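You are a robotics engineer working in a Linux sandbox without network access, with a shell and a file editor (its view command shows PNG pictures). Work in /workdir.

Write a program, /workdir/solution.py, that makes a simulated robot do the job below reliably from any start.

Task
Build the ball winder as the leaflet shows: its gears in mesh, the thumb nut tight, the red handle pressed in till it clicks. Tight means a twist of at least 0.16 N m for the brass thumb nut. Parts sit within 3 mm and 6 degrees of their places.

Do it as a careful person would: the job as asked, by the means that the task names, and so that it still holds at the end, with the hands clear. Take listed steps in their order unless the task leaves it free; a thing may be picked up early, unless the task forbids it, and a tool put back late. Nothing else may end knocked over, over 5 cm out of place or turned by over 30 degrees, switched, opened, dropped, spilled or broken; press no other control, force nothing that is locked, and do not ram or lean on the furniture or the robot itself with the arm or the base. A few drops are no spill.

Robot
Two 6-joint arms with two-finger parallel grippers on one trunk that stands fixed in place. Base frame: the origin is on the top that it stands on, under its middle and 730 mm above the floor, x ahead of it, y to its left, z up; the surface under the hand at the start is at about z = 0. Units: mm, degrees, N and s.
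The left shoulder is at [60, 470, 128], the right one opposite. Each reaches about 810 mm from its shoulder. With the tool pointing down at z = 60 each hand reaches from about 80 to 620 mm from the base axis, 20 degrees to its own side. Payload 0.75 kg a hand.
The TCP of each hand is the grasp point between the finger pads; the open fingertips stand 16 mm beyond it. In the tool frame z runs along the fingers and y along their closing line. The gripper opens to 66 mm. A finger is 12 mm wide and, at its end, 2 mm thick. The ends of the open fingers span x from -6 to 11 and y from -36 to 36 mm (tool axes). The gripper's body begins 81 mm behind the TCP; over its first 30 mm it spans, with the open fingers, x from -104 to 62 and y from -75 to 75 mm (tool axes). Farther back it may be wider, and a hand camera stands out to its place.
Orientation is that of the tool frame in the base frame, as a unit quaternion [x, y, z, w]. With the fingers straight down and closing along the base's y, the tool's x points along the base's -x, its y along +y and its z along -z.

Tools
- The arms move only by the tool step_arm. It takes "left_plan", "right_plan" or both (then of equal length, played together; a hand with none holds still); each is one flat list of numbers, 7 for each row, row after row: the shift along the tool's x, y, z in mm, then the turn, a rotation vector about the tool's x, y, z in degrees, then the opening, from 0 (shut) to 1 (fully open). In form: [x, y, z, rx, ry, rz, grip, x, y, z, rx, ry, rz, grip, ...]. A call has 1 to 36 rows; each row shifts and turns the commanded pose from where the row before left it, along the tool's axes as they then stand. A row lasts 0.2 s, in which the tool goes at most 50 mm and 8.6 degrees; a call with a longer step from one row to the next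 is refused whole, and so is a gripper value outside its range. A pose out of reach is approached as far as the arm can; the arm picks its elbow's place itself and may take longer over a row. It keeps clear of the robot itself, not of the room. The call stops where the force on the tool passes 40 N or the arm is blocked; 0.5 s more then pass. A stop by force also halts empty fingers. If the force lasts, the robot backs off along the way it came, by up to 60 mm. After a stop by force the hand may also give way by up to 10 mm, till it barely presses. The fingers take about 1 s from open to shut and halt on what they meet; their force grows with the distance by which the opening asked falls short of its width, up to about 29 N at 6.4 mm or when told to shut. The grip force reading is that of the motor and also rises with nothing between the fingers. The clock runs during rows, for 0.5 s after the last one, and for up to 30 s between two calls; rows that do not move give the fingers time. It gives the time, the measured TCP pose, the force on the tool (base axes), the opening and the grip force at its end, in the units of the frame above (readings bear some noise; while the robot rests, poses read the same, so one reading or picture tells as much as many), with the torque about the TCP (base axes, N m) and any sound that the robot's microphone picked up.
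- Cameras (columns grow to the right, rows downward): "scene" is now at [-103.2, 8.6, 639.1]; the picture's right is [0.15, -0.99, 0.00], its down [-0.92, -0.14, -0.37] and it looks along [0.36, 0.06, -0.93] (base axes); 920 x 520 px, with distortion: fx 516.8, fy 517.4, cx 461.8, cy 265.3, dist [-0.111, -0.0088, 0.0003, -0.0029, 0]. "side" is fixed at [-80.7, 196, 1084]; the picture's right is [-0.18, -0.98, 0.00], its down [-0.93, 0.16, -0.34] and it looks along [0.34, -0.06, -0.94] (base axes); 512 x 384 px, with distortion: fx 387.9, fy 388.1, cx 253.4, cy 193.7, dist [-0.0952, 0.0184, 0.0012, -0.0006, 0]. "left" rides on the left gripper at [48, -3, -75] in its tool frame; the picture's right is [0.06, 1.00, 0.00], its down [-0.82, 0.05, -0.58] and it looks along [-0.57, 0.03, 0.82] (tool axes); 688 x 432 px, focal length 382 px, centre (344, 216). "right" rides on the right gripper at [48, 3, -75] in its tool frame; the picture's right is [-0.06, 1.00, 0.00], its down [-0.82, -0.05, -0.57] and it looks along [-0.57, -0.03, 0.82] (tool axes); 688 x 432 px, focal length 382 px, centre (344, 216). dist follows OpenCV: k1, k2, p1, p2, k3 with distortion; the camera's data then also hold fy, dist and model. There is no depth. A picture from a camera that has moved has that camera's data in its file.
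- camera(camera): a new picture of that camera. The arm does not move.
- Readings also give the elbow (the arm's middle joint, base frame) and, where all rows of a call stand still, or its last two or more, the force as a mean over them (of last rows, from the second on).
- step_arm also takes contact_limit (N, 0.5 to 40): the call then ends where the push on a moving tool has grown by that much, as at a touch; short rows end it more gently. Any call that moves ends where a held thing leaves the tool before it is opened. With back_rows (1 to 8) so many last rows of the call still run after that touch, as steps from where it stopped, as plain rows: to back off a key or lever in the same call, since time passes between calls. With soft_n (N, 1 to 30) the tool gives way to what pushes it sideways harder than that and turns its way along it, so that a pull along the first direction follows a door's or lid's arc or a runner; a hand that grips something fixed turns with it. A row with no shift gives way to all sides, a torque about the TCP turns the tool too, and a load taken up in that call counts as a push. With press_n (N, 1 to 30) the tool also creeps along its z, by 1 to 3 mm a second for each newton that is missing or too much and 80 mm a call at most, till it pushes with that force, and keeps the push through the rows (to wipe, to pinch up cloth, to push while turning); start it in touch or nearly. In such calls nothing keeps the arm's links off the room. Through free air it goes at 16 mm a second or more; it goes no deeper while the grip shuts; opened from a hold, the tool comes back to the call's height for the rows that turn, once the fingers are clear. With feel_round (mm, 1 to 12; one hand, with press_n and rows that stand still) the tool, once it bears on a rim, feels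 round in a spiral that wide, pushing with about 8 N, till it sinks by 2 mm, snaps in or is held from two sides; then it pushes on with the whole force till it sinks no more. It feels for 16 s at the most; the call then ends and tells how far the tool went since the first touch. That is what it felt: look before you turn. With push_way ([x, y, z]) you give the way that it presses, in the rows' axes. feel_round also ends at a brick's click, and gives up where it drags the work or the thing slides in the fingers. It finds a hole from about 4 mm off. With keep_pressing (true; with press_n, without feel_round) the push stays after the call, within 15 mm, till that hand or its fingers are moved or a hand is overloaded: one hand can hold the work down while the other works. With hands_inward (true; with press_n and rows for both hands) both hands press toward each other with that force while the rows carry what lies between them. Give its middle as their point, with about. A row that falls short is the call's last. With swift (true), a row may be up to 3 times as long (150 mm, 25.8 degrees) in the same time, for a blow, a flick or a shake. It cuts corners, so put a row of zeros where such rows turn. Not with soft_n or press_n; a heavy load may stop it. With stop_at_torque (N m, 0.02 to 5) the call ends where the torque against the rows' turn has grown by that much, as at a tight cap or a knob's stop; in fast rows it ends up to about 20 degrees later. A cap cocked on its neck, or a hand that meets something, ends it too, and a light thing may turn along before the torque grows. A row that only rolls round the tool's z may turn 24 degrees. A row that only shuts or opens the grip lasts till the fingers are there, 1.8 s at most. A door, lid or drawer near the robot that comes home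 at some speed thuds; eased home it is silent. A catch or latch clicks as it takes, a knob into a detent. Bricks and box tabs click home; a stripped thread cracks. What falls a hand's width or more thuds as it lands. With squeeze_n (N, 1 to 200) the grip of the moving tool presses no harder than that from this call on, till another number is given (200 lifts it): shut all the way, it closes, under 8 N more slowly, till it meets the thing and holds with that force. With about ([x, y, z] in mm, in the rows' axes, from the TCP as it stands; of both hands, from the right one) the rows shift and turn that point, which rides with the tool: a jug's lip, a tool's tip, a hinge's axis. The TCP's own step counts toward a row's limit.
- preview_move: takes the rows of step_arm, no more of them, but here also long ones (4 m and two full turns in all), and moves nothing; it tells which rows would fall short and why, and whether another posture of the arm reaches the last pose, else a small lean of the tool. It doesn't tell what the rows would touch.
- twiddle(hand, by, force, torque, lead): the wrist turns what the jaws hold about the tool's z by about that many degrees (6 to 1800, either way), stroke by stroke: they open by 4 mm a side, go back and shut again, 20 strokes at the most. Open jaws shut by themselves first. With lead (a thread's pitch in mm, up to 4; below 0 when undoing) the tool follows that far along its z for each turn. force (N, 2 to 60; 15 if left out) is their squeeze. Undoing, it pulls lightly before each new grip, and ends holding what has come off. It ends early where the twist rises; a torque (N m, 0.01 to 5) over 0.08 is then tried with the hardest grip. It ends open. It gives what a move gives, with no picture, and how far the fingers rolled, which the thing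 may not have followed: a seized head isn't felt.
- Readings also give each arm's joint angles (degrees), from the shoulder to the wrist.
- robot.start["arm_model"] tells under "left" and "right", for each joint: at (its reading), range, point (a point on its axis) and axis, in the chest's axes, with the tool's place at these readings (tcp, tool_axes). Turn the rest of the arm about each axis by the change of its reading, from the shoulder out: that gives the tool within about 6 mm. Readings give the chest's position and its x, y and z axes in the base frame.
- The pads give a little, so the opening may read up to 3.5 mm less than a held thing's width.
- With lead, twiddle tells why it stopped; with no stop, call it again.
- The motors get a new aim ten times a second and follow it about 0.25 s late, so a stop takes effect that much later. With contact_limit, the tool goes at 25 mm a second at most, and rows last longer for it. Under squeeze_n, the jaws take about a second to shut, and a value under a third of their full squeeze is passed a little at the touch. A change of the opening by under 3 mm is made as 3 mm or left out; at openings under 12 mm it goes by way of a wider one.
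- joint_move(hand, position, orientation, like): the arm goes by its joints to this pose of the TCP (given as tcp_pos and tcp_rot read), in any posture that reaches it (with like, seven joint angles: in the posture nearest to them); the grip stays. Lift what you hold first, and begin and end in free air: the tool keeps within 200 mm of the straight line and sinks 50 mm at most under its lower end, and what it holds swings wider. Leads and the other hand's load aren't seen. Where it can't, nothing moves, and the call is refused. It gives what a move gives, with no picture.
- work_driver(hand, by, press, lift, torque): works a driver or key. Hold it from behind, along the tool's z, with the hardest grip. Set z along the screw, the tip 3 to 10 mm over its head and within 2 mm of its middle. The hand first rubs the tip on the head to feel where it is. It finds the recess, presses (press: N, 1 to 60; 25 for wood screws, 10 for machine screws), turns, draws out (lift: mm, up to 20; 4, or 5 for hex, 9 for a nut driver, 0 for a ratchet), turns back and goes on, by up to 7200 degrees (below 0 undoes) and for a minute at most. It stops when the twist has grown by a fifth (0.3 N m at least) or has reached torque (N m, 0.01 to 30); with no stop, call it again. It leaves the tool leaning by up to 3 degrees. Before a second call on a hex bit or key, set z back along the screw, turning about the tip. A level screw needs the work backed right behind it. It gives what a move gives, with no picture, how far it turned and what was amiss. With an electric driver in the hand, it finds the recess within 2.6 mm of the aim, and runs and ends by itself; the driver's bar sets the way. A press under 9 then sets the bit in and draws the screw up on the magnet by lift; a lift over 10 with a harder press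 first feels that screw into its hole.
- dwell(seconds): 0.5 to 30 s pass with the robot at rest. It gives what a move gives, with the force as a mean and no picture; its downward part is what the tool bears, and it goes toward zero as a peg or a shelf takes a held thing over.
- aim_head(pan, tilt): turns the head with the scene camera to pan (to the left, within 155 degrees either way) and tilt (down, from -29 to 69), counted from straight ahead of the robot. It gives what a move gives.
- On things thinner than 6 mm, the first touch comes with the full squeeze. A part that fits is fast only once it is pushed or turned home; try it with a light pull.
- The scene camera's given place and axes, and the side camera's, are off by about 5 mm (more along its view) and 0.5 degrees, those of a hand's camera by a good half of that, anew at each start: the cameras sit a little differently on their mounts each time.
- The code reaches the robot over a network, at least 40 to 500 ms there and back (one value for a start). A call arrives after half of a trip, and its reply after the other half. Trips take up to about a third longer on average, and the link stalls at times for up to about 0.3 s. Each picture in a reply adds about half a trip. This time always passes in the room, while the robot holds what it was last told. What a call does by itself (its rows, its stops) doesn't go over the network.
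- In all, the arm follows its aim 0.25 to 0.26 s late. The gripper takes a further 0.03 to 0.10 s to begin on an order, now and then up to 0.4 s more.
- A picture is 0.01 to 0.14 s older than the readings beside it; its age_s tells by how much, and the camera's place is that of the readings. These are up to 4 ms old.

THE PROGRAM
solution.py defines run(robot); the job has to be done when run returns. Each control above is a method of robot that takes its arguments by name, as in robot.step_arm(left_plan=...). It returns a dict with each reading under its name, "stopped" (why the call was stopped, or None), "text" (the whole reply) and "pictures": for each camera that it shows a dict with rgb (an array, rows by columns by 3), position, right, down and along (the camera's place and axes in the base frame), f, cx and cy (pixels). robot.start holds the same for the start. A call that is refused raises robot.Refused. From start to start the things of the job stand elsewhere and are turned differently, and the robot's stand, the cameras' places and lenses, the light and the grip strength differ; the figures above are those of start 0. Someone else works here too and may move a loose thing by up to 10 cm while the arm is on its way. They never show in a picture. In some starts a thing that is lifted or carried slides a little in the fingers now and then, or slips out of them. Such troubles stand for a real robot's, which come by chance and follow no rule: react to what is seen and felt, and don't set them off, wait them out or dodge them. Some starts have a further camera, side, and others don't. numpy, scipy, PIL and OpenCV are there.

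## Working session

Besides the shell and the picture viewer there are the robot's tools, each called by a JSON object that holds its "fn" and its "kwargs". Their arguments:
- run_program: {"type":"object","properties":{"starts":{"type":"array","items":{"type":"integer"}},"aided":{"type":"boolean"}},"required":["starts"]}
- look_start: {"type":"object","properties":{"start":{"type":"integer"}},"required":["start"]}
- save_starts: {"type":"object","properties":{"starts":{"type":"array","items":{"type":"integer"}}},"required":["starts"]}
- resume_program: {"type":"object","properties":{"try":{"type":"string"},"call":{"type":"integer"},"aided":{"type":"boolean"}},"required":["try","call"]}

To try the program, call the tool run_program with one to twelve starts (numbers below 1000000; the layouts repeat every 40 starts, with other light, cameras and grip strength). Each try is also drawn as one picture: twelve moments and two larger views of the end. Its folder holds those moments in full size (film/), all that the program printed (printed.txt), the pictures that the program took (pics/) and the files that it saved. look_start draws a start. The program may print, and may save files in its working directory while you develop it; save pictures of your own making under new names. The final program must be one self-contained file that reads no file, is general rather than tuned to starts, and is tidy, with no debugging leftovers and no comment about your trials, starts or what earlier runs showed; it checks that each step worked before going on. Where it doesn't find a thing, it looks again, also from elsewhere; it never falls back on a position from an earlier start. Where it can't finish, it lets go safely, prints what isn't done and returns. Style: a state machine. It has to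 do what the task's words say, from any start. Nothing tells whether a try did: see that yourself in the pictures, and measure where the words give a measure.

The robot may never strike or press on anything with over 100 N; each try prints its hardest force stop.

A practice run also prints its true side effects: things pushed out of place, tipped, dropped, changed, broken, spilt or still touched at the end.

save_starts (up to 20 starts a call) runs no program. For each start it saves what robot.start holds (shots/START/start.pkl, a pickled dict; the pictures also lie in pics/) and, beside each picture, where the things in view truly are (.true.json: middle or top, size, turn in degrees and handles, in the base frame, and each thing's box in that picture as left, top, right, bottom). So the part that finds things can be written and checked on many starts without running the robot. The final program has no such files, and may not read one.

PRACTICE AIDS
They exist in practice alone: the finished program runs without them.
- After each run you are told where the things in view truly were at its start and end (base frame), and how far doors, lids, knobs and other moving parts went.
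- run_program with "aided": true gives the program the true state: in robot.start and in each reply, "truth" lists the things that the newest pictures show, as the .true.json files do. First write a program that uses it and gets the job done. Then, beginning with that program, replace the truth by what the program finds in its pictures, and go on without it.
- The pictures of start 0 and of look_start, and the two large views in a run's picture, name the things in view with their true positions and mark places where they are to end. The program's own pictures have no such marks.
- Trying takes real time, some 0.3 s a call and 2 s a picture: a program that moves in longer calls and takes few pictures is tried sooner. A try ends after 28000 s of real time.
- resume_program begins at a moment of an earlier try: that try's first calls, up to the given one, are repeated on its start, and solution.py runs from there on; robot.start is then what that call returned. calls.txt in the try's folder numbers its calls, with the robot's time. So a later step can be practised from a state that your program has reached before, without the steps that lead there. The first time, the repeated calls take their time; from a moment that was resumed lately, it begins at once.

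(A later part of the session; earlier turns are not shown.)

View /workdir/view/a.png

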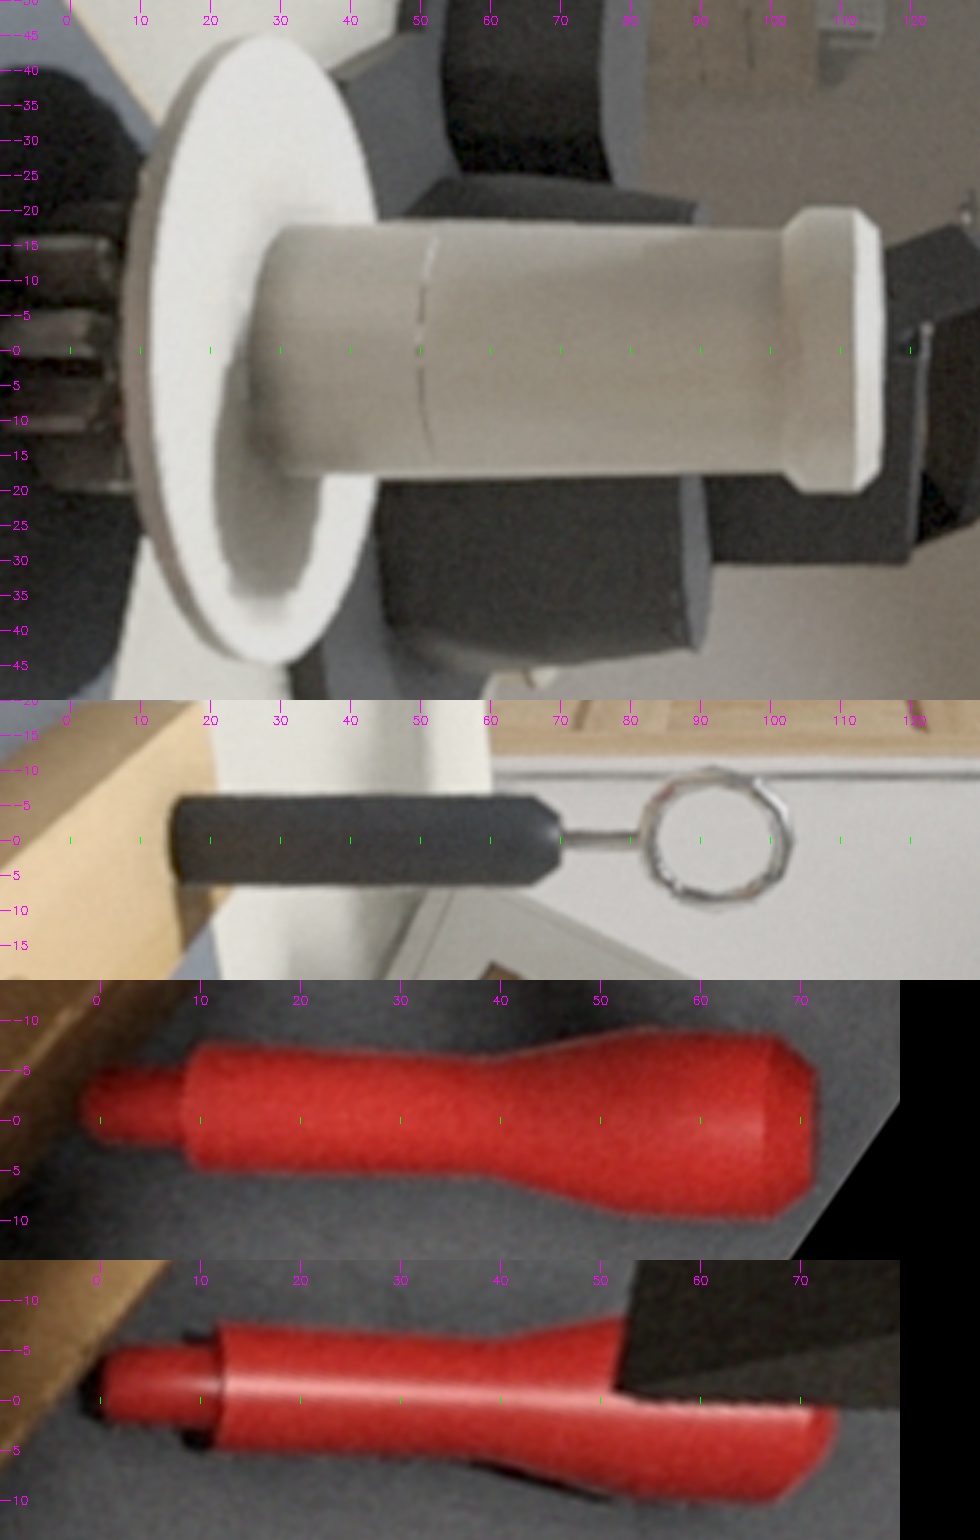

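```bash
cd /workdir && ls -la . src dev runs && cat src/a_geometry.py src/b_edges.py
```

```text
.:
total 40
drwxr-xr-x  9 agent agent 4096 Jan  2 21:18 .
drwxr-xr-x 22 root  root  4096 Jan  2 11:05 ..
drwxr-xr-x  3 agent agent 4096 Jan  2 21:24 dev
drwxr-xr-x  2 agent agent 4096 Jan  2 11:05 pics
drwxr-xr-x  5 agent agent 4096 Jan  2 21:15 runs
drwxr-xr-x 42 agent agent 4096 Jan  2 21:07 shots
-rw-r--r--  1 agent agent 1771 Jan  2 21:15 solution.py
drwxr-xr-x  2 agent agent 4096 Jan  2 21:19 src
drwxr-xr-x  3 agent agent 4096 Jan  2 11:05 start0
drwxr-xr-x  2 agent agent 4096 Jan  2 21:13 view

dev:
total 27052
drwxr-xr-x 3 agent agent     4096 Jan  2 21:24 .
drwxr-xr-x 9 agent agent     4096 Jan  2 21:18 ..
drwxr-xr-x 2 agent agent     4096 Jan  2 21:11 __pycache__
-rw-r--r-- 1 agent agent     1108 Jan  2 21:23 base.py
-rw-r--r-- 1 agent agent     2399 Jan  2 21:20 cal_finger.py
-rw-r--r-- 1 agent agent     6227 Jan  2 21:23 cal_kit.py
-rw-r--r-- 1 agent agent     2423 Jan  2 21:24 cal_lathe.py
-rw-r--r-- 1 agent agent      632 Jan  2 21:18 crop.py
-rw-r--r-- 1 agent agent     2468 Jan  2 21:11 explib.py
-rw-r--r-- 1 agent agent 27645153 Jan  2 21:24 kit.pkl
-rw-r--r-- 1 agent agent      936 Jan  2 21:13 mont.py
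-rw-r--r-- 1 agent agent     4501 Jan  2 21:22 mounts.pkl

runs:
total 20
drwxr-xr-x 5 agent agent 4096 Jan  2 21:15 .
drwxr-xr-x 9 agent agent 4096 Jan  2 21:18 ..
drwxr-xr-x 4 agent agent 4096 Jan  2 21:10 003_start0
drwxr-xr-x 4 agent agent 4096 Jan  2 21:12 004_start0
drwxr-xr-x 4 agent agent 4096 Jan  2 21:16 005_start0

src:
total 24
drwxr-xr-x 2 agent agent  4096 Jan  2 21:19 .
drwxr-xr-x 9 agent agent  4096 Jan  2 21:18 ..
-rw-r--r-- 1 agent agent  1860 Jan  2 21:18 a_geometry.py
-rw-r--r-- 1 agent agent 10437 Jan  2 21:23 b_edges.py
# ---------------------------------------------------------------- poses

def unit(v):
    v = np.asarray(v, float)
    return v / np.maximum(np.linalg.norm(v, axis=-1, keepdims=True), 1e-12)


def frame(shift=(0, 0, 0), turn=(0, 0, 0)):
    """A 4 x 4 pose from a shift in mm and a rotation vector in degrees."""
    pose = np.eye(4)
    pose[:3, :3] = cv2.Rodrigues(np.radians(np.asarray(turn, float)))[0]
    pose[:3, 3] = shift
    return pose


def inverse(pose):
    back = np.eye(4)
    back[:3, :3] = pose[:3, :3].T
    back[:3, 3] = -pose[:3, :3].T @ pose[:3, 3]
    return back


def carry(pose, points):
    return np.asarray(points, float) @ pose[:3, :3].T + pose[:3, 3]


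def turn_of(pose):
    return Rotation.from_matrix(pose[:3, :3]).as_rotvec(degrees=True)


def twist_of(pose):
    return np.r_[pose[:3, 3], turn_of(pose)]


def nudged(pose, twist):
    """The pose shifted and turned along its own axes."""
    return pose @ frame(twist[:3], twist[3:])


def shifted(pose, shift):
    """The pose shifted along the outer axes."""
    return frame(shift) @ pose


def wrap(angle, period=360.0):
    return (angle + period / 2) % period - period / 2


def bearing(v):
    return float(np.degrees(np.arctan2(v[1], v[0])))


def heading(angle):
    return np.array([np.cos(np.radians(angle)), np.sin(np.radians(angle)), 0.0])


def angle_between(a, b):
    return float(np.degrees(np.arccos(np.clip(unit(a) @ unit(b), -1, 1))))


def swing(a, b):
    """The shortest turn that takes direction a to direction b."""
    return frame(turn=unit(np.cross(a, b)) * angle_between(a, b))


def hand_pose(place, yaw, tilt=0.0, roll=0.0):
    """Fingers down, the hand camera looking towards yaw; tilt lifts its view."""
    return (frame(place, (0, 0, yaw)) @ frame(turn=(0, -tilt, 0))
            @ frame(turn=(roll, 0, 0)) @ np.diag([-1.0, 1, -1, 1]))
# ---------------------------------------------------------------- outlines
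# An outline is an array with a row for each sample of an edge: its point, its
# direction, the way out of the face, and the face's colour against what is
# beside it (all zero: any contrast will do).

ANY = (0.0, 0.0, 0.0)
DARK = (-0.58, -0.58, -0.58)
LIGHT = (0.58, 0.58, 0.58)
WARM = (0.62, 0.15, -0.77)
TEAL = (-0.82, 0.38, 0.44)
RED = (0.82, -0.41, -0.41)


def samples(points, along, out, tone):
    return np.hstack([np.broadcast_to(np.asarray(column, float), np.shape(points))
                      for column in (points, along, out, tone)])


def line(a, b, out, tone, step=4.0):
    a, b = np.asarray(a, float), np.asarray(b, float)
    count = max(int(np.linalg.norm(b - a) / step), 1)
    share = (np.arange(count)[:, None] + 0.5) / count
    return samples(a + share * (b - a), unit(b - a), out, tone)


def ring(centre, radius, tone, count=24):
    angle = np.arange(count) * 2 * np.pi / count
    out = np.c_[np.cos(angle), np.sin(angle), 0 * angle]
    return samples(np.asarray(centre, float) + radius * out, np.cross(UP, out), out, tone)


def rectangle(half_x, half_y, z, tone, step=4.0):
    corners = np.array([[half_x, half_y, z], [-half_x, half_y, z],
                        [-half_x, -half_y, z], [half_x, -half_y, z]])
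    return np.vstack([line(a, b, unit(np.cross(b - a, UP)), tone, step)
                      for a, b in zip(corners, np.roll(corners, -1, 0))])


def flanks(eye, low, high, tone, step=3.0, axis=(0.0, 0.0)):
    """The two outlines of a cone from low to high, each (radius, z), seen from eye."""
    (r0, z0), (r1, z1) = low, high
    foot = np.array([axis[0], axis[1], 0.0])
    eye = eye - foot
    radius = r0 + (r1 - r0) * (eye[2] - z0) / (z1 - z0)
    distance = np.hypot(eye[0], eye[1])
    if abs(radius) > 0.9 * distance:
        return np.zeros((0, 12))
    spread = np.degrees(np.arccos(radius / distance))
    outs = [heading(bearing(eye) + side * spread) for side in (-1, 1)]
    return np.vstack([line(foot + r0 * out + z0 * UP, foot + r1 * out + z1 * UP, out, tone, step)
                      for out in outs])


def moved(pose, outline):
    turned = outline[:, :9].reshape(-1, 3, 3) @ pose[:3, :3].T
    turned[:, 0] += pose[:3, 3]
    return np.hstack([turned.reshape(-1, 9), outline[:, 9:]])


class Shot:
    """A picture with its lens; `blocked` marks the pixels that the fingers cover."""

    def __init__(self, picture):
        self.rgb = cv2.GaussianBlur(picture["rgb"].astype(np.float32), (0, 0), 0.7)
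        self.height, self.width = self.rgb.shape[:2]
        self.focal = np.array([picture["f"], picture.get("fy", picture["f"])], float)
        self.centre = np.array([picture["cx"], picture["cy"]], float) - 0.5
        self.dist = np.asarray(picture.get("dist", np.zeros(5)), float)
        u, _, v = np.linalg.svd(np.c_[picture["right"], picture["down"], picture["along"]])
        self.pose = frame(picture["position"])
        self.pose[:3, :3] = u @ v
        self.blocked = np.zeros((self.height, self.width), np.uint8)

    def project(self, points):
        """Pixels of points given in the camera's own frame."""
        flat = points[..., :2] / np.maximum(points[..., 2:], 5.0)
        if self.dist.any():
            k1, k2, p1, p2, k3 = self.dist
            x, y = flat[..., 0], flat[..., 1]
            r2 = np.minimum(x * x + y * y, 1.6)
            gain = 1 + r2 * (k1 + r2 * (k2 + r2 * k3))
            flat = np.stack([x * gain + 2 * p1 * x * y + p2 * (r2 + 2 * x * x),
                             y * gain + p1 * (r2 + 2 * y * y) + 2 * p2 * x * y], -1)
        return flat * self.focal + self.centre

    def pixels(self, points):
        return self.project(carry(inverse(self.pose), points))

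    def rays(self, pixels):
        flat = (np.asarray(pixels, float).reshape(-1, 1, 2) - self.centre) / self.focal
        flat = cv2.undistortPoints(flat, np.eye(3), self.dist).reshape(-1, 2)
        return np.c_[flat, np.ones(len(flat))] @ self.pose[:3, :3].T

    def on_level(self, pixels, z):
        rays, eye = self.rays(pixels), self.pose[:3, 3]
        return eye + rays * ((z - eye[2]) / np.minimum(rays[:, 2], -0.05))[:, None]

    def sees(self, points, margin=3):
        u, v = np.round(self.project(points)).astype(int).T
        seen = ((points[:, 2] > 20) & (u >= margin) & (u < self.width - margin)
                & (v >= margin) & (v < self.height - margin))
        seen[seen] = self.blocked[v[seen], u[seen]] == 0
        return seen

    def colours(self, pixels):
        grid = pixels.reshape(len(pixels), -1, 2).astype(np.float32)
        found = cv2.remap(self.rgb, grid, None, cv2.INTER_LINEAR, borderMode=cv2.BORDER_REPLICATE)
        return found.reshape(pixels.shape[:-1] + (3,))

    def across(self, outline):
        """Pixels of an outline (camera frame), with the normals that point out of its faces."""
        at = self.project(outline[:, :3])
        along = unit(self.project(outline[:, :3] + 0.1 * outline[:, 3:6]) - at)
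        out = self.project(outline[:, :3] + 0.1 * outline[:, 6:9]) - at
        normal = np.c_[along[:, 1], -along[:, 0]]
        return at, normal * np.where(np.sum(normal * out, 1) < 0, -1, 1)[:, None]

    def contrast(self, outline, reach):
        """How well each offset along the normals shows the edge, and the colour steps there."""
        at, normal = self.across(outline)
        steps = np.arange(-reach - 2, reach + 3)[None, :, None]
        track = at[:, None] + steps * normal[:, None]
        side = np.c_[-normal[:, 1], normal[:, 0]][:, None]
        colour = sum(self.colours(track + k * side) for k in (-1.3, 0, 1.3)) / 3
        level = np.log(colour + 10)
        rise = level[:, :-2] - level[:, 2:]
        tone = outline[:, None, 9:]
        score = np.where(tone.any(2), np.sum(rise * tone, 2), 0.6 * np.linalg.norm(rise, axis=2))
        return at, normal, score, colour[:, :-2] - colour[:, 2:]

    def seek(self, outline, reach):
        """For each sample: the nearest edge's pixel, the normal, and how clear it is (0 to 1)."""
        at, normal, score, steps = self.contrast(outline, reach)
        rows = np.arange(len(at))
        offsets = np.arange(-reach, reach + 1)
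        peaks = (score[:, 1:-1] >= score[:, :-2]) & (score[:, 1:-1] >= score[:, 2:])
        best = np.argmax(score[:, 1:-1] * peaks * np.exp(-0.5 * (offsets / (0.7 * reach)) ** 2), 1) + 1
        clear = np.clip((score[rows, best] - 0.025) / 0.06, 0, 1) * peaks[rows, best - 1]
        slope = np.sum(steps * unit(steps[rows, best])[:, None], 2)
        near = np.clip(best[:, None] + np.arange(-1, 2), 1, 2 * reach + 1)
        best = near[rows, np.argmax(slope[rows[:, None], near], 1)]
        before, top, after = (slope[rows, best + k] for k in (-1, 0, 1))
        fine = np.clip(0.5 * (after - before) / np.maximum(2 * top - before - after, 1e-3), -0.7, 0.7)
        return at + (best - reach - 1 + fine)[:, None] * normal, normal, clear

    def best_shift(self, outline, reach):
        """The shift in pixels that lays an outline best on the picture's edges."""
        at, normal = self.across(outline)
        level = cv2.GaussianBlur(np.log(self.rgb + 10), (0, 0), 1.5)
        slope = np.stack([cv2.Sobel(level, cv2.CV_32F, 1, 0), cv2.Sobel(level, cv2.CV_32F, 0, 1)], -1) / 4
        slope[self.blocked > 0] = 0
        slope = np.pad(slope, ((reach + 1,) * 2, (reach + 1,) * 2, (0, 0), (0, 0)))
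        votes = 0
        for (u, v), way, tone in zip(np.round(at).astype(int), normal, outline[:, 9:]):
            rise = -slope[v + 1:v + 2 * reach + 2, u + 1:u + 2 * reach + 2] @ way
            votes = votes + np.tanh((rise @ tone if tone.any() else 0.3 * np.linalg.norm(rise, axis=2)) / 0.1)
        offsets = np.arange(-reach, reach + 1)
        votes = votes * (1 - 0.1 * (offsets[:, None] ** 2 + offsets ** 2) / reach ** 2)
        v, u = np.unravel_index(np.argmax(votes), votes.shape)
        return np.array([offsets[u], offsets[v]], float)


def slopes(function, x, step=0.05):
    """A function's value at x and its Jacobian."""
    value = function(x)
    return value, np.stack([(function(x + step * e) - value) / step for e in np.eye(len(x))], -1)


Fit = namedtuple("Fit", "x covariance support count evidence")


def fit_outlines(views, covariance, reaches=(8, 5, 3, 2), search=0):
    """Finds the parameters x (zero before, with this covariance) that lay outlines on edges.

    A view is (shot, place, outline): place(x) is a thing's pose in the camera's frame, and
    outline(pose) gives its unhidden samples. With search, each view is first slid over the picture.
    """
    prior = np.linalg.inv(covariance)
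    x = np.zeros(len(prior))
    for reach in ([0] if search else []) + list(reaches):
        rows, misses, clears = [], [], []
        for shot, place, outline in views:
            pose = place(x)
            own = outline(pose)
            own = own[shot.sees(carry(pose, own[:, :3]))]
            if len(own) < 4:
                continue
            at, jacobian = slopes(lambda y: shot.project(carry(place(y), own[:, :3])), x)
            if reach:
                target, normal, clear = shot.seek(moved(pose, own), reach)
                rows.append(np.einsum("ni,nik->nk", normal, jacobian))
                misses.append(np.sum((target - at) * normal, 1))
                clears.append(clear)
            else:
                shift = shot.best_shift(moved(pose, own[::1 + len(own) // 200]), search)
                rows.append(jacobian.reshape(-1, len(x)))
                misses.append(np.tile(shift, len(own)))
                clears.append(np.full(2 * len(own), 1.0 / len(own)))
        if not rows:
            return Fit(x, np.asarray(covariance), 0.0, 0, np.zeros_like(prior))
        rows, misses, clears = np.vstack(rows), np.concatenate(misses), np.concatenate(clears)
        step = np.zeros(len(x))
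        for scale in (max(reach, 1) * np.array([1.0, 0.6, 0.4, 0.3, 0.25]) if reach else [1e3]):
            weight = clears / (1 + ((misses - rows @ step) / scale) ** 2) ** 2 / max(reach / 3, 1) ** 2
            evidence = rows.T @ (rows * weight[:, None])
            step = np.linalg.solve(evidence + prior, rows.T @ (weight * misses) - prior @ x)
        x = x + step
    count = float(np.sum(clears * (np.abs(misses - rows @ step) < 1.0)))
    return Fit(x, np.linalg.inv(evidence + prior), count / len(clears), count, evidence)
```

```bash
cd /workdir && cat dev/base.py dev/explib.py dev/mont.py dev/crop.py dev/cal_finger.py && cat solution.py
```

```text
import numpy as np, cv2, pickle, sys, json, glob, time
from collections import namedtuple
from scipy.spatial.transform import Rotation
from scipy.optimize import least_squares
from scipy import ndimage
np.set_printoptions(precision=2,suppress=True,linewidth=200)
sys.path.insert(0,'/workdir/dev')
from mont import mont
from crop import crop
exec(open('/workdir/src/a_geometry.py').read())
def tcp(r,h):
    T=np.eye(4); T[:3,:3]=Rotation.from_quat(r[h+'_tcp_rot']).as_matrix(); T[:3,3]=r[h+'_tcp_pos']; return T
def campose(p):
    T=np.eye(4); U,_,V=np.linalg.svd(np.c_[p['right'],p['down'],p['along']]); T[:3,:3]=U@V; T[:3,3]=p['position']; return T
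UP=np.array([0,0,1.])
exec(open('/workdir/src/b_edges.py').read())
def draw(rgb,shot,outl,col=(0,255,0),s=1,gamma=1.0):
    im=rgb
    uv=shot.project(outl[:,:3])
    for u,v in uv:
        if -50<u<2000 and -50<v<2000: cv2.circle(im,(int(((u+.5)*s-.5)*16),int(((v+.5)*s-.5)*16)),14,col,-1,cv2.LINE_AA,4)
    return im
def big(rgb,s=1,gamma=.75):
    return cv2.resize((255*(rgb/255.)**gamma).astype(np.uint8),None,fx=s,fy=s,interpolation=cv2.INTER_CUBIC)
import numpy as np, time, os, pickle
from scipy.spatial.transform import Rotation as Rot
DOWN=Rot.from_quat([0,1,0,0])
def ori(yaw=0,tilt=0,roll=0):
    # tilt>0: fingers point away from the camera side (camera gets lower, looks flatter)
    return Rot.from_euler('z',yaw,degrees=True)*Rot.from_euler('y',-tilt,degrees=True)*Rot.from_euler('x',roll,degrees=True)*DOWN
class X:
    def __init__(s,robot):
        s.robot=robot; s.r=robot.start; s.log=[]; s.shots=[]
        s.cmd={h:s.pose(h) for h in ('left','right')}; s.grip={'left':1,'right':1}
    def pose(s,h): return np.array(s.r[h+'_tcp_pos'],float), Rot.from_quat(s.r[h+'_tcp_rot'])
    def call(s,name,**k):
        r=getattr(s.robot,name)(**k)
        if 'left_tcp_pos' in r: s.r=r
        s.log.append((name,k,{a:b for a,b in r.items() if a!='pictures'},{h:(c[0].copy(),c[1].as_quat()) for h,c in s.cmd.items()}))
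        return r
    def rows(s,h,p,R,mm=40,deg=7,n=None,g=None):
        p0,R0=s.cmd[h]; p=np.array(p,float)
        if g is not None: s.grip[h]=g
        rv=(R0.inv()*R).as_rotvec()
        n=n or int(max(1,np.ceil(np.linalg.norm(p-p0)/mm),np.ceil(np.degrees(np.linalg.norm(rv))/deg)))
        out=[]
        for i in range(n):
            Ri=R0*Rot.from_rotvec(rv*i/n)
            out.append(list(Ri.inv().apply((p-p0)/n))+list(np.degrees(rv/n))+[s.grip[h]])
        s.cmd[h]=(p,R)
        return out
    def play(s,h,rows,**k):
        for i in range(0,len(rows),36):
            r=s.call('step_arm',**{h+'_plan':[float(v) for row in rows[i:i+36] for v in row]},**k)
            if r['stopped']: print('STOP',r['stopped']); s.cmd[h]=s.pose(h); break
        return r
    def go(s,h,p,R=None,hold=1,mm=40,deg=7,g=None,**k):
        R=s.cmd[h][1] if R is None else R
        rows=s.rows(h,p,R,mm,deg,g=g)+[[0]*6+[s.grip[h]]]*hold
        return s.play(h,rows,**k)
    def shot(s,cam,tag=''):
        r=s.call('camera',camera=cam); p=r['pictures'][cam]
        s.shots.append(dict(cam=cam,tag=tag,pic=p,r={a:b for a,b in s.r.items() if a!='pictures'},truth=r.get('truth')))
        return p
    def show(s,tag,h):
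        r=s.r; p,R=s.pose(h)
        print(tag,r['t'],p,'err',np.round(p-s.cmd[h][0],1),np.round((R*s.cmd[h][1].inv()).as_rotvec(degrees=True),1),r[h+'_force'],r[h+'_torque'],r[h+'_grip_width'],r[h+'_gripper_force'],r[h+'_joint angles'],r['stopped'])
    def save(s):
        pickle.dump(dict(log=s.log,shots=s.shots,model=s.robot.start.get('arm_model')),open('log.pkl','wb'))
import sys,pickle,cv2,numpy as np
def mont(ims,cols=2,scale=1.0,out='view/a.png',labels=None):
    h=max(i.shape[0] for i in ims); w=max(i.shape[1] for i in ims)
    T=[]
    for k,i in enumerate(ims):
        t=np.zeros((h,w,3),np.uint8); t[:i.shape[0],:i.shape[1]]=i
        if scale!=1: t=cv2.resize(t,None,fx=scale,fy=scale,interpolation=cv2.INTER_AREA if scale<1 else cv2.INTER_CUBIC)
        if labels: cv2.putText(t,str(labels[k]),(4,16),cv2.FONT_HERSHEY_SIMPLEX,0.5,(255,0,255),1)
        T.append(t)
    while len(T)%cols: T.append(T[0]*0)
    cv2.imwrite('/workdir/'+out,np.vstack([np.hstack(T[j:j+cols]) for j in range(0,len(T),cols)])[:,:,::-1])
if __name__=='__main__':
    L=pickle.load(open(sys.argv[1]+'/log.pkl','rb'))['shots']
    idx=eval(sys.argv[2])
    mont([L[i]['pic']['rgb'] for i in idx],int(sys.argv[3]),float(sys.argv[4]),sys.argv[5] if len(sys.argv)>5 else 'view/a.png',[f"{i} {L[i]['tag']}" for i in idx])
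import sys,pickle,cv2,numpy as np
sys.path.insert(0,'/workdir/dev')
from mont import mont
def crop(rgb,x0,y0,w,h,s,gamma=1.0,grid=True):
    c=rgb[y0:y0+h,x0:x0+w]
    c=(255*(c/255.)**gamma).astype(np.uint8)
    c=cv2.resize(c,None,fx=s,fy=s,interpolation=cv2.INTER_CUBIC)
    if grid:
        for x in range((x0+19)//20*20,x0+w,20):
            X=int((x-x0+.5)*s); cv2.line(c,(X,0),(X,6),(255,0,255)); cv2.putText(c,str(x),(X-10,28),0,.35,(255,0,255))
        for y in range((y0+19)//20*20,y0+h,20):
            Y=int((y-y0+.5)*s); cv2.line(c,(0,Y),(6,Y),(255,0,255)); cv2.putText(c,str(y),(8,Y+4),0,.35,(255,0,255))
    return c
exec(open('/workdir/dev/base.py').read())
from scipy.sparse import lil_matrix
NOM={'left':frame([47.06,-3.72,-75.07],[-28.08,-26.42,83.64]),'right':frame([47.67,3.1,-75.59],[-26.84,-28.51,90.21])}
M=pickle.load(open('runs/005_start0/log.pkl','rb'))['shots']
V=[]
for s in M[:10]:
    if s['r'][s['cam']+'_grip_width']>5: V.append((Shot(s['pic']),s['cam'],s['r'][s['cam']+'_grip_width'],(0,s['cam']),s['pic']['rgb']))
for i in range(1,40):
    s=pickle.load(open(f'shots/{i}/start.pkl','rb'))
    for h in ('left','right'): V.append((Shot(s['pictures'][h]),h,66.,(i,h),s['pictures'][h]['rgb']))
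keys=sorted(set(v[3] for v in V))
def model(g,w):
    A=np.array([g[0],g[1],g[2]]);B=np.array([g[3],g[4],g[5]]);C=np.array([g[6],g[7],-40]);D=np.array([g[0],g[8],g[2]]);E=np.array([g[9],g[10],-25.])
    o=[]
    for sg in (1,-1):
        f=lambda P:np.array([P[0],sg*(P[1]+w/2),P[2]])
        def ln(a,b,n,out,lo=0.1,hi=.9):
            t=np.linspace(lo,hi,n)[:,None]; return samples(f(a)+t*(f(b)-f(a)),unit(f(b)-f(a)),out,DARK)
        o+=[ln(A,B,8,[0,-sg,0],.15,.85),ln(B,C,24,[0,-sg,0],.03,1),ln(D,E,20,[1,0,.5],.03,1)]
    return np.vstack(o)
g=np.array([9,0,16.5,-1.2,0.2,17,-18.6,4.2,2,24,16.])
x=np.r_[g,np.zeros(6*len(keys))]
def cam(x,v): k=11+6*keys.index(v[3]); return inverse(nudged(NOM[v[1]],x[k:k+6]))
for reach in (30,30,20,20,12,8,4,3,2,2):
    A=[]
    for v in V:
        o=moved(cam(x,v),model(x,v[2])); q,n,c=v[0].seek(o,reach); c*=v[0].sees(o[:,:3])*(3 if v[3][0]==0 else 1); A.append((q,n,c))
    def res(x):
        r=[np.sum((v[0].project(carry(cam(x,v),model(x,v[2])[:,:3]))-q)*n,1)*c for v,(q,n,c) in zip(V,A)]
        return np.r_[np.concatenate(r),(x[11:].reshape(-1,6)/[1.5,1.5,3.5,.3,.3,.3]).ravel()*.5]
    n=len(A[0][2]); S=lil_matrix((n*len(V)+6*len(keys),len(x)))
    for i,v in enumerate(V):
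        k=11+6*keys.index(v[3]); S[i*n:i*n+n,:11]=1; S[i*n:i*n+n,k:k+6]=1
    for j in range(6*len(keys)): S[n*len(V)+j,11+j]=1
    so=least_squares(res,x,jac_sparsity=S,loss='cauchy',f_scale=max(.7,reach/4),max_nfev=25,x_scale="jac",tr_options=dict(atol=1e-10,btol=1e-10,maxiter=1000)); x=so.x
    print(reach,x[:11],np.median(abs(so.fun[:n*len(V)])))
X=x[11:].reshape(-1,6); print(X.mean(0),X.std(0)); print(X[:12])
ims=[draw(big(v[4]),v[0],moved(cam(x,v),model(x,v[2]))) for v in [V[i] for i in (0,2,3,7,10,11)]]
mont(ims,3)
pickle.dump((keys,X),open('dev/mounts.pkl','wb'))
import sys; sys.path.insert(0,'/workdir/dev')
from explib import *
def run(robot):
    x=X(robot)
    def v(h,p,R,tag,cam=None):
        x.go(h,p,R,hold=2); x.shot(cam or h,tag)
    try:
        x.call('aim_head',pan=0,tilt=50)
        x.go('left',[250,450,300],ori(-20))
        for h,sg in (('left',1),('right',-1)):
            x.go(h,[330,sg*330,330] if h=='right' else [300,470,300],ori(0,0))
            x.go(h,[400,-400,150] if h=='right' else [330,600,200],ori(0,-10),hold=2)
            for g in (1,0.75,0.5,0.25,0):
                x.go(h,x.cmd[h][0],g=g,hold=4); x.shot(h,f'open {g}'); x.show('open',h)
            x.go(h,x.cmd[h][0],g=1,hold=4)
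            x.go(h,[330,sg*330,330] if h=='right' else [250,470,330],ori(0,0))
        # look at the right gripper with the left camera
        x.go('right',[230,-60,200],ori(70))
        x.go('left',[230,330,330],ori(-90,20))
        x.go('left',[230,150,270],ori(-90,50),hold=2)
        for yaw in (90,45,0,-45,-90):
            v('right',[230,-60,200],ori(yaw),f'grip {yaw}','left'); x.shot('scene',f'grip {yaw}')
        x.go('right',[230,-60,200],ori(90),g=0); x.shot('left','shut')
        x.go('right',[230,-60,200],ori(0),g=0); x.shot('left','shut')
        x.go('right',[250,-300,300],ori(40),g=1)
        x.go('left',[150,120,260],ori(-90,0))
        x.go('left',[150,150,250],ori(-90,0))
        # side views of the spindle, guide and handle
        x.go('left',[230,200,250],ori(-60,0))
        x.go('left',[250,400,300],ori(-20,0))
        x.go('right',[200,60,200],ori(80,20))
        v('right',[200,120,130],ori(80,40),'side')
        v('right',[180,170,100],ori(110,45),'side')
        v('right',[190,170,100],ori(70,40),'side')
        x.go('right',[190,100,200],ori(70,20))
    finally: x.save()
```

```bash
cd /workdir && cat dev/cal_kit.py dev/cal_lathe.py; cat shots/0/pics/000_scene.true.json | head -150
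```

```text
exec(open('/workdir/dev/base.py').read())
from scipy.sparse import lil_matrix
NOM={'left':frame([47.06,-3.72,-75.07],[-28.08,-26.42,83.64]),'right':frame([47.67,3.1,-75.59],[-26.84,-28.51,90.21])}
L=pickle.load(open('runs/004_start0/log.pkl','rb'))['shots']; M=pickle.load(open('runs/005_start0/log.pkl','rb'))['shots']
def mask(S,h,w):
    for sg in (1,-1):
        for poly in ([[8.2,0,16],[-1.6,0,16],[-26,6.7,-50],[-26,25,-50],[18.5,25,-35],[8.2,2,16]],[[28,5,-42],[28,28,-42],[30,5,-55],[30,28,-55],[10,5,-62],[10,28,-62],[20,5,-35],[20,28,-35]]):
            P=np.array(poly,float); P[:,1]=sg*(P[:,1]+w/2)
            uv=S.project(carry(inverse(NOM[h]),P)); cv2.fillConvexPoly(S.blocked,cv2.convexHull(np.round(uv).astype(np.int32)),1)
    S.blocked=cv2.dilate(S.blocked,np.ones((21,21),np.uint8))
V=[]
for s in L[1:29]+M[22:25]:
    S=Shot(s['pic']); mask(S,s['cam'],66); V.append((S,s))
G=dict(zb=33,mx=112,my=297,ys=70,yg=27,yw=-51,yh=145,rw=9,hw=1,rh=4.3,hx=250,hy=244,ha=15,hb=41,hz=27,h2=222,r2=4.5,ts=89,tg=55,tw=76,
  g_t=12,g_rr=20,g_rt=27.4,g_w0=2.4,g_w1=2.3,g_w2=.7,g_r1=24,g_hub=11,g_top=22,g_bore=4.3,g_x=258,g_y=-145,g_a=78,
  w_t=12,w_rr=48,w_rt=55.4,w_w0=2.7,w_w1=2.3,w_w2=.8,w_r1=52,w_hub=13,w_top=30,w_bore=4.3,w_x=150,w_y=-205,w_a=-90,w_hr=39,w_hole=4.2,
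  n_x=234,n_y=-64,n_r=13,n_top=14,n_bore=3.2,s_x=124,s_y=282,s_r=44,s_z=26,s_cr=18,s_top=115,s_cr2=20,s_z2=113,s_tube=18)
names=list(G); NG=len(names)
def teeth(n,z,rr,r1,rt,w0,w1,w2,a0,tone):
    o=[]
    for k in range(n):
        T=frame(turn=(0,0,a0+k*360/n)); e=[]
        for sg in (1,-1):
            P=[np.array([r,sg*w,z]) for r,w in ((rr,w0),(r1,w1),(rt,w2))]
            for a,b in zip(P,P[1:]):
                t=np.array([[.35],[.7]]); e.append(samples(a+t*(b-a),unit(b-a),[0,sg,0],tone))
        e.append(samples([[rt,0,z]],[0,1,0],[1,0,0],tone))
        hd=heading(180/n); e.append(samples([hd*rr+z*UP],np.cross(UP,hd),hd,tone))
        o.append(moved(T,np.vstack(e)))
    return np.vstack(o)
def lin(a,b,out,tone,n):
    a,b=np.array(a,float),np.array(b,float); t=(np.arange(n)[:,None]+.5)/n; return samples(a+t*(b-a),unit(b-a),out,tone)
def rect(cx,cy,a,b,z,tone,nx,ny):
    return np.vstack([lin([cx+s*a,cy-b,z],[cx+s*a,cy+b,z],[s,0,0],tone,ny) for s in(1,-1)]+[lin([cx-a,cy+s*b,z],[cx+a,cy+s*b,z],[0,s,0],tone,nx) for s in(1,-1)])
from functools import lru_cache
@lru_cache(200)
def model(g):
    d=type('d',(),dict(zip(names,g)))
    o=[rect(145,25,60,140,d.zb,LIGHT,24,56),rect(190,20,d.mx,d.my,9,DARK,30,80),rect(d.hx,d.hy,d.ha,d.hb,d.hz,LIGHT,8,16),ring([145,d.yh,d.zb],d.rh,DARK,16),ring([d.hx,d.h2,d.hz],d.r2,DARK,12)]
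    o+=[ring([145,y,d.zb+d.hw],d.rw,ANY,20) for y in (d.ys,d.yg,d.yw)]
    o+=[ring([145,y,z],r,ANY,8) for y,z,r in ((d.ys,d.ts,2.8),(d.yg,d.tg,2.8),(d.yw,d.tw,2))]
    o+=[moved(frame([d.g_x,d.g_y,9],[0,0,d.g_a]),np.vstack([teeth(14,d.g_t,d.g_rr,d.g_r1,d.g_rt,d.g_w0,d.g_w1,d.g_w2,0,LIGHT),ring([0,0,d.g_top],d.g_hub,ANY),ring([0,0,d.g_top],d.g_bore,DARK,16)]))]
    o+=[moved(frame([d.w_x,d.w_y,9],[0,0,d.w_a]),np.vstack([teeth(30,d.w_t,d.w_rr,d.w_r1,d.w_rt,d.w_w0,d.w_w1,d.w_w2,0,TEAL),ring([0,0,d.w_top],d.w_hub,ANY),ring([0,0,d.w_top],d.w_bore,DARK,16),ring([d.w_hr,0,d.w_t],d.w_hole,ANY,16)]))]
    o+=[ring([d.n_x,d.n_y,9+d.n_top],d.n_r,WARM),ring([d.n_x,d.n_y,9+d.n_top],d.n_bore,DARK,12)]
    o+=[ring([d.s_x,d.s_y,9+d.s_z],d.s_r,LIGHT,48),ring([d.s_x,d.s_y,9+d.s_top],d.s_cr,ANY),ring([d.s_x,d.s_y,9+d.s_z2],d.s_cr2,ANY)]
    return np.vstack(o)
def hidden(P,eye,d):
    t=np.arange(1.5,140,1.5)[None,:,None]; Q=P[:,None]+t*unit(eye-P)[:,None]; X,Y,Z=Q[...,0],Q[...,1],Q[...,2]
    H=(abs(X-145)<59.5)&(abs(Y-25)<139.5)&(Z<d['zb']-.5)|(abs(X-250)<14)&(abs(Y-d['hy'])<40)&(Z<26.5)
    for x,y,r,z0,z1 in [(145,d['ys'],4.5,0,d['ts']-1),(145,d['yg'],4.5,0,d['tg']-1),(145,d['yw'],4.5,0,d['tw']-1),(250,270,8,0,90),(258,-145,27,0,20.5),(258,-145,11.5,0,30.5),(150,-205,55,0,20.5),(150,-205,13.5,0,38),(234,-64,13,0,22),(124,282,44,29,33.5),(124,282,19,0,120)]:
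        H|=(np.hypot(X-x,Y-y)<r)&(Z>z0)&(Z<z1)
    return H.any(1)
if __name__=='__main__':
    x=np.r_[[G[n] for n in names],np.zeros(6*len(V))].astype(float)
    o=model(tuple(x[:NG]))
    for i,(S,s) in enumerate(V):
        f=fit_outlines([(S,lambda y:inverse(nudged(S.pose,y)),lambda pose:o[~hidden(o[:,:3],inverse(pose)[:3,3],G)])],np.diag([5,5,5,2,2,2.])**2,(20,12,8,5),search=40)
        x[NG+6*i:NG+6*i+6]=f.x
    x0=x.copy()
    for reach in (10,8,6,4,3,2,2):
        A=[]; o=model(tuple(x[:NG])); d=dict(zip(names,x))
        for i,(S,s) in enumerate(V):
            C=nudged(S.pose,x[NG+6*i:NG+6*i+6]); oc=moved(inverse(C),o); ok=S.sees(oc[:,:3]); ok[ok]=~hidden(o[ok,:3],C[:3,3],d)
            q,n,c=S.seek(oc[ok],reach); A.append((ok,q,n,c))
        for it in range(4):
            H=np.diag(np.r_[np.full(NG,1/9.),np.tile([.02,.02,.02,.1,.1,.1],len(V))]); b=-H@np.r_[x[:NG]-x0[:NG],x[NG:]]; R=[]
            P,JP=slopes(lambda g:model(tuple(g))[:,:3],x[:NG])
            for i,((S,s),(ok,q,n,c)) in enumerate(zip(V,A)):
                k=slice(NG+6*i,NG+6*i+6)
                r,Jc=slopes(lambda y:np.sum((S.project(carry(inverse(nudged(S.pose,y)),P[ok]))-q)*n,1),x[k])
                Ci=inverse(nudged(S.pose,x[k]))
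                _,Jx=slopes(lambda y:np.sum((S.project(carry(Ci,P[ok]+y))-q)*n,1),np.zeros(3))
                J=np.c_[np.einsum('ni,nik->nk',Jx,JP[ok]),Jc]; w=c/(1+(r/max(.7,reach/3))**2)**2; idx=np.r_[np.arange(NG),np.arange(k.start,k.stop)]
                H[np.ix_(idx,idx)]+=J.T@(J*w[:,None]); b[idx]-=J.T@(w*r); R.append(r[c>.5])
            x=x+np.linalg.solve(H,b)
        print(reach,np.median(abs(np.concatenate(R))))
    sd=np.sqrt(np.diag(np.linalg.inv(H)))
    print(' '.join(f'{n}={v:.2f}({s:.2f})' for n,v,s in zip(names,x,sd)))
    ims=[]; o=model(tuple(x[:NG]))
    for i,((S,s),(ok,q,n,c)) in enumerate(zip(V,A)):
        C=nudged(S.pose,x[NG+6*i:NG+6*i+6]); T=tcp(s['r'],s['cam'])
        print(i,s['cam'],x[NG+6*i:NG+6*i+6],'%.2f'%np.median(abs(R[i])),len(R[i]))
        im=big(s['pic']['rgb']); im[S.blocked>0]+=30; ims.append(draw(im,S,moved(inverse(C),o[ok])))
    pickle.dump((names,x,ims),open('dev/kit.pkl','wb'))
    mont([ims[i] for i in (0,2,3,7,9,12,16,19,20,24,29,30)],3)
exec(open('/workdir/dev/cal_kit.py').read().split("if __name__")[0])
names,x,_=pickle.load(open('dev/kit.pkl','rb'))
for i,(S,s) in enumerate(V): S.pose=nudged(S.pose,x[NG+6*i:NG+6*i+6])
def rectify(i,origin,axis,zr,rr,s=6,g=.6):
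    S=V[i][0]; axis=unit(axis); side=unit(np.cross(axis,S.pose[:3,3]-origin))
    z,r=np.meshgrid(np.arange(zr[0],zr[1],1/s),np.arange(-rr,rr,1/s))
    P=origin+z[...,None]*axis+r[...,None]*side
    im=cv2.remap(big(V[i][1]['pic']['rgb'],1,g),S.pixels(P).astype(np.float32),None,cv2.INTER_CUBIC)
    for zz in range(0,zr[1],10):
        X=int((zz-zr[0])*s); cv2.line(im,(X,0),(X,12),(255,0,255)); cv2.putText(im,str(zz),(X-8,24),0,.4,(255,0,255)); cv2.line(im,(X,rr*s-3),(X,rr*s+3),(0,255,0))
    for q in range(-rr//5*5,rr,5):
        Y=int((q+rr)*s); cv2.line(im,(0,Y),(10,Y),(255,0,255)); cv2.putText(im,str(q),(12,Y+4),0,.4,(255,0,255))
    return im
a=rectify(29,np.array([124,282.4,9]),UP,(-10,130),50,7); b=rectify(30,np.array([250,270,11]),UP,(-10,130),20,7)
# handle pose and profile
Z=np.array([0,1.2,10,10.01,20,30,36,42,48,54,60,66,68,71]); R0=np.array([2.9,4,4,6,6,6,6.3,7.5,8.8,9.4,9.5,9.3,8.5,6.5])
p0=np.r_[203,212,17,0,0,R0,]
def pose(p,sg):
    ax=heading(20+p[3])*np.cos(np.radians(p[4]))*sg+UP*np.sin(np.radians(p[4]+4)); ax=unit(ax)
    T=swing(UP,ax); T[:3,3]=p[:3]-35.5*ax; return T
S=V[21][0]; e=S.on_level([[324,17],[387,131]],17); print(e, bearing(e[1]-e[0]))
p0[3]=bearing(e[1]-e[0])-20
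def outl(p,S):
    T=pose(p,-1); eye=carry(inverse(T),S.pose[:3,3]); R=p[5:]
    return moved(T,np.vstack([flanks(eye,(R[k],Z[k]),(R[k+1],Z[k+1]),RED,(Z[k+1]-Z[k])/3.01) for k in range(len(Z)-1) if Z[k+1]-Z[k]>1.5]))
p=p0.copy(); I=[18,19,20,21,22,24,25,28,30]
for reach in (8,5,3,2):
    A=[]
    for i in I:
        S=V[i][0]; o=moved(inverse(S.pose),outl(p,S)); q,n,c=S.seek(o,reach); A.append((S,q,n,c*S.sees(o[:,:3])))
    def res(p):
        r=[]
        for S,q,n,c in A:
            o=outl(p,S); r.append(np.sum((S.pixels(o[:,:3])-q)*n,1)*c if len(o)==len(q) else 0*c)
        return np.r_[np.concatenate(r),(p-p0)*np.r_[1,1,1,.1,.1,np.full(len(Z),.3)]]
    p=least_squares(res,p,loss='cauchy',max_nfev=15).x
print(p[:5],list(zip(Z,p[5:].round(1))))
T=pose(p,-1)
c=[rectify(i,T[:3,3],T[:3,2],(-10,80),14,10,.9) for i in (21,22)]
W=max(i.shape[1] for i in [a,b]+c)
cv2.imwrite('view/a.png',np.vstack([np.pad(i,((0,0),(0,W-i.shape[1]),(0,0))) for i in [a,b]+c])[:,:,::-1])
{"time_s": 0.0, "things": [{"name": "small gear", "centre": [258.0, -145.0, 20.0], "size": [55.0, 54.0, 22.0], "yaw": 78.0, "tilt": 0, "foot_top_z": [9.0, 31.0], "box": [588, 187, 629, 226]}, {"name": "yarn spindle", "centre": [124.0, 282.0, 67.0], "size": [88.0, 88.0, 115.0], "yaw": 71.0, "tilt": 0, "foot_top_z": [9.0, 124.0], "box": [230, 198, 307, 276]}, {"name": "crank wheel", "centre": [150.0, -205.0, 24.0], "size": [111.0, 111.0, 30.0], "yaw": -90.0, "tilt": 0, "foot_top_z": [9.0, 39.0], "box": [606, 245, 693, 331]}, {"name": "yarn guide", "centre": [250.0, 270.0, 63.0], "size": [14.0, 23.0, 105.0], "yaw": -90.0, "tilt": 0, "foot_top_z": [11.0, 116.0], "box": [288, 124, 315, 170]}, {"name": "brass thumb nut", "centre": [234.0, -64.0, 16.0], "size": [27.0, 27.0, 14.0], "yaw": -77.0, "tilt": 0, "foot_top_z":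 [9.0, 23.0], "box": [539, 202, 560, 223]}, {"name": "crank handle", "centre": [203.0, 212.0, 17.0], "size": [19.0, 19.0, 71.0], "yaw": 112.0, "tilt": 86, "foot_top_z": [3.0, 31.0], "box": [331, 183, 358, 228]}, {"name": "ball winder leaflet", "centre": [460.0, 300.0, 133.0], "size": [420.0, 193.0, 265.0], "yaw": -90.0, "tilt": 0, "foot_top_z": [0.0, 265.0], "box": [134, -111, 470, 131]}, {"name": "red jumper", "centre": [466.0, -107.0, 24.0], "corners": [[369.0, -166.0, 2.0], [544.0, -206.0, 2.0], [540.0, -59.0, 3.0], [421.0, -38.0, 13.0]], "top_z": 88.0, "own_corners": [[479.0, -11.0, 5.0], [554.0, -193.0, 3.0], [491.0, -150.0, 8.0], [411.0, -112.0, 3.0]], "lies_open": 0.2, "neck": [532.0, -83.0, 1.0], "box": [523, 26, 657, 148]}]}
```

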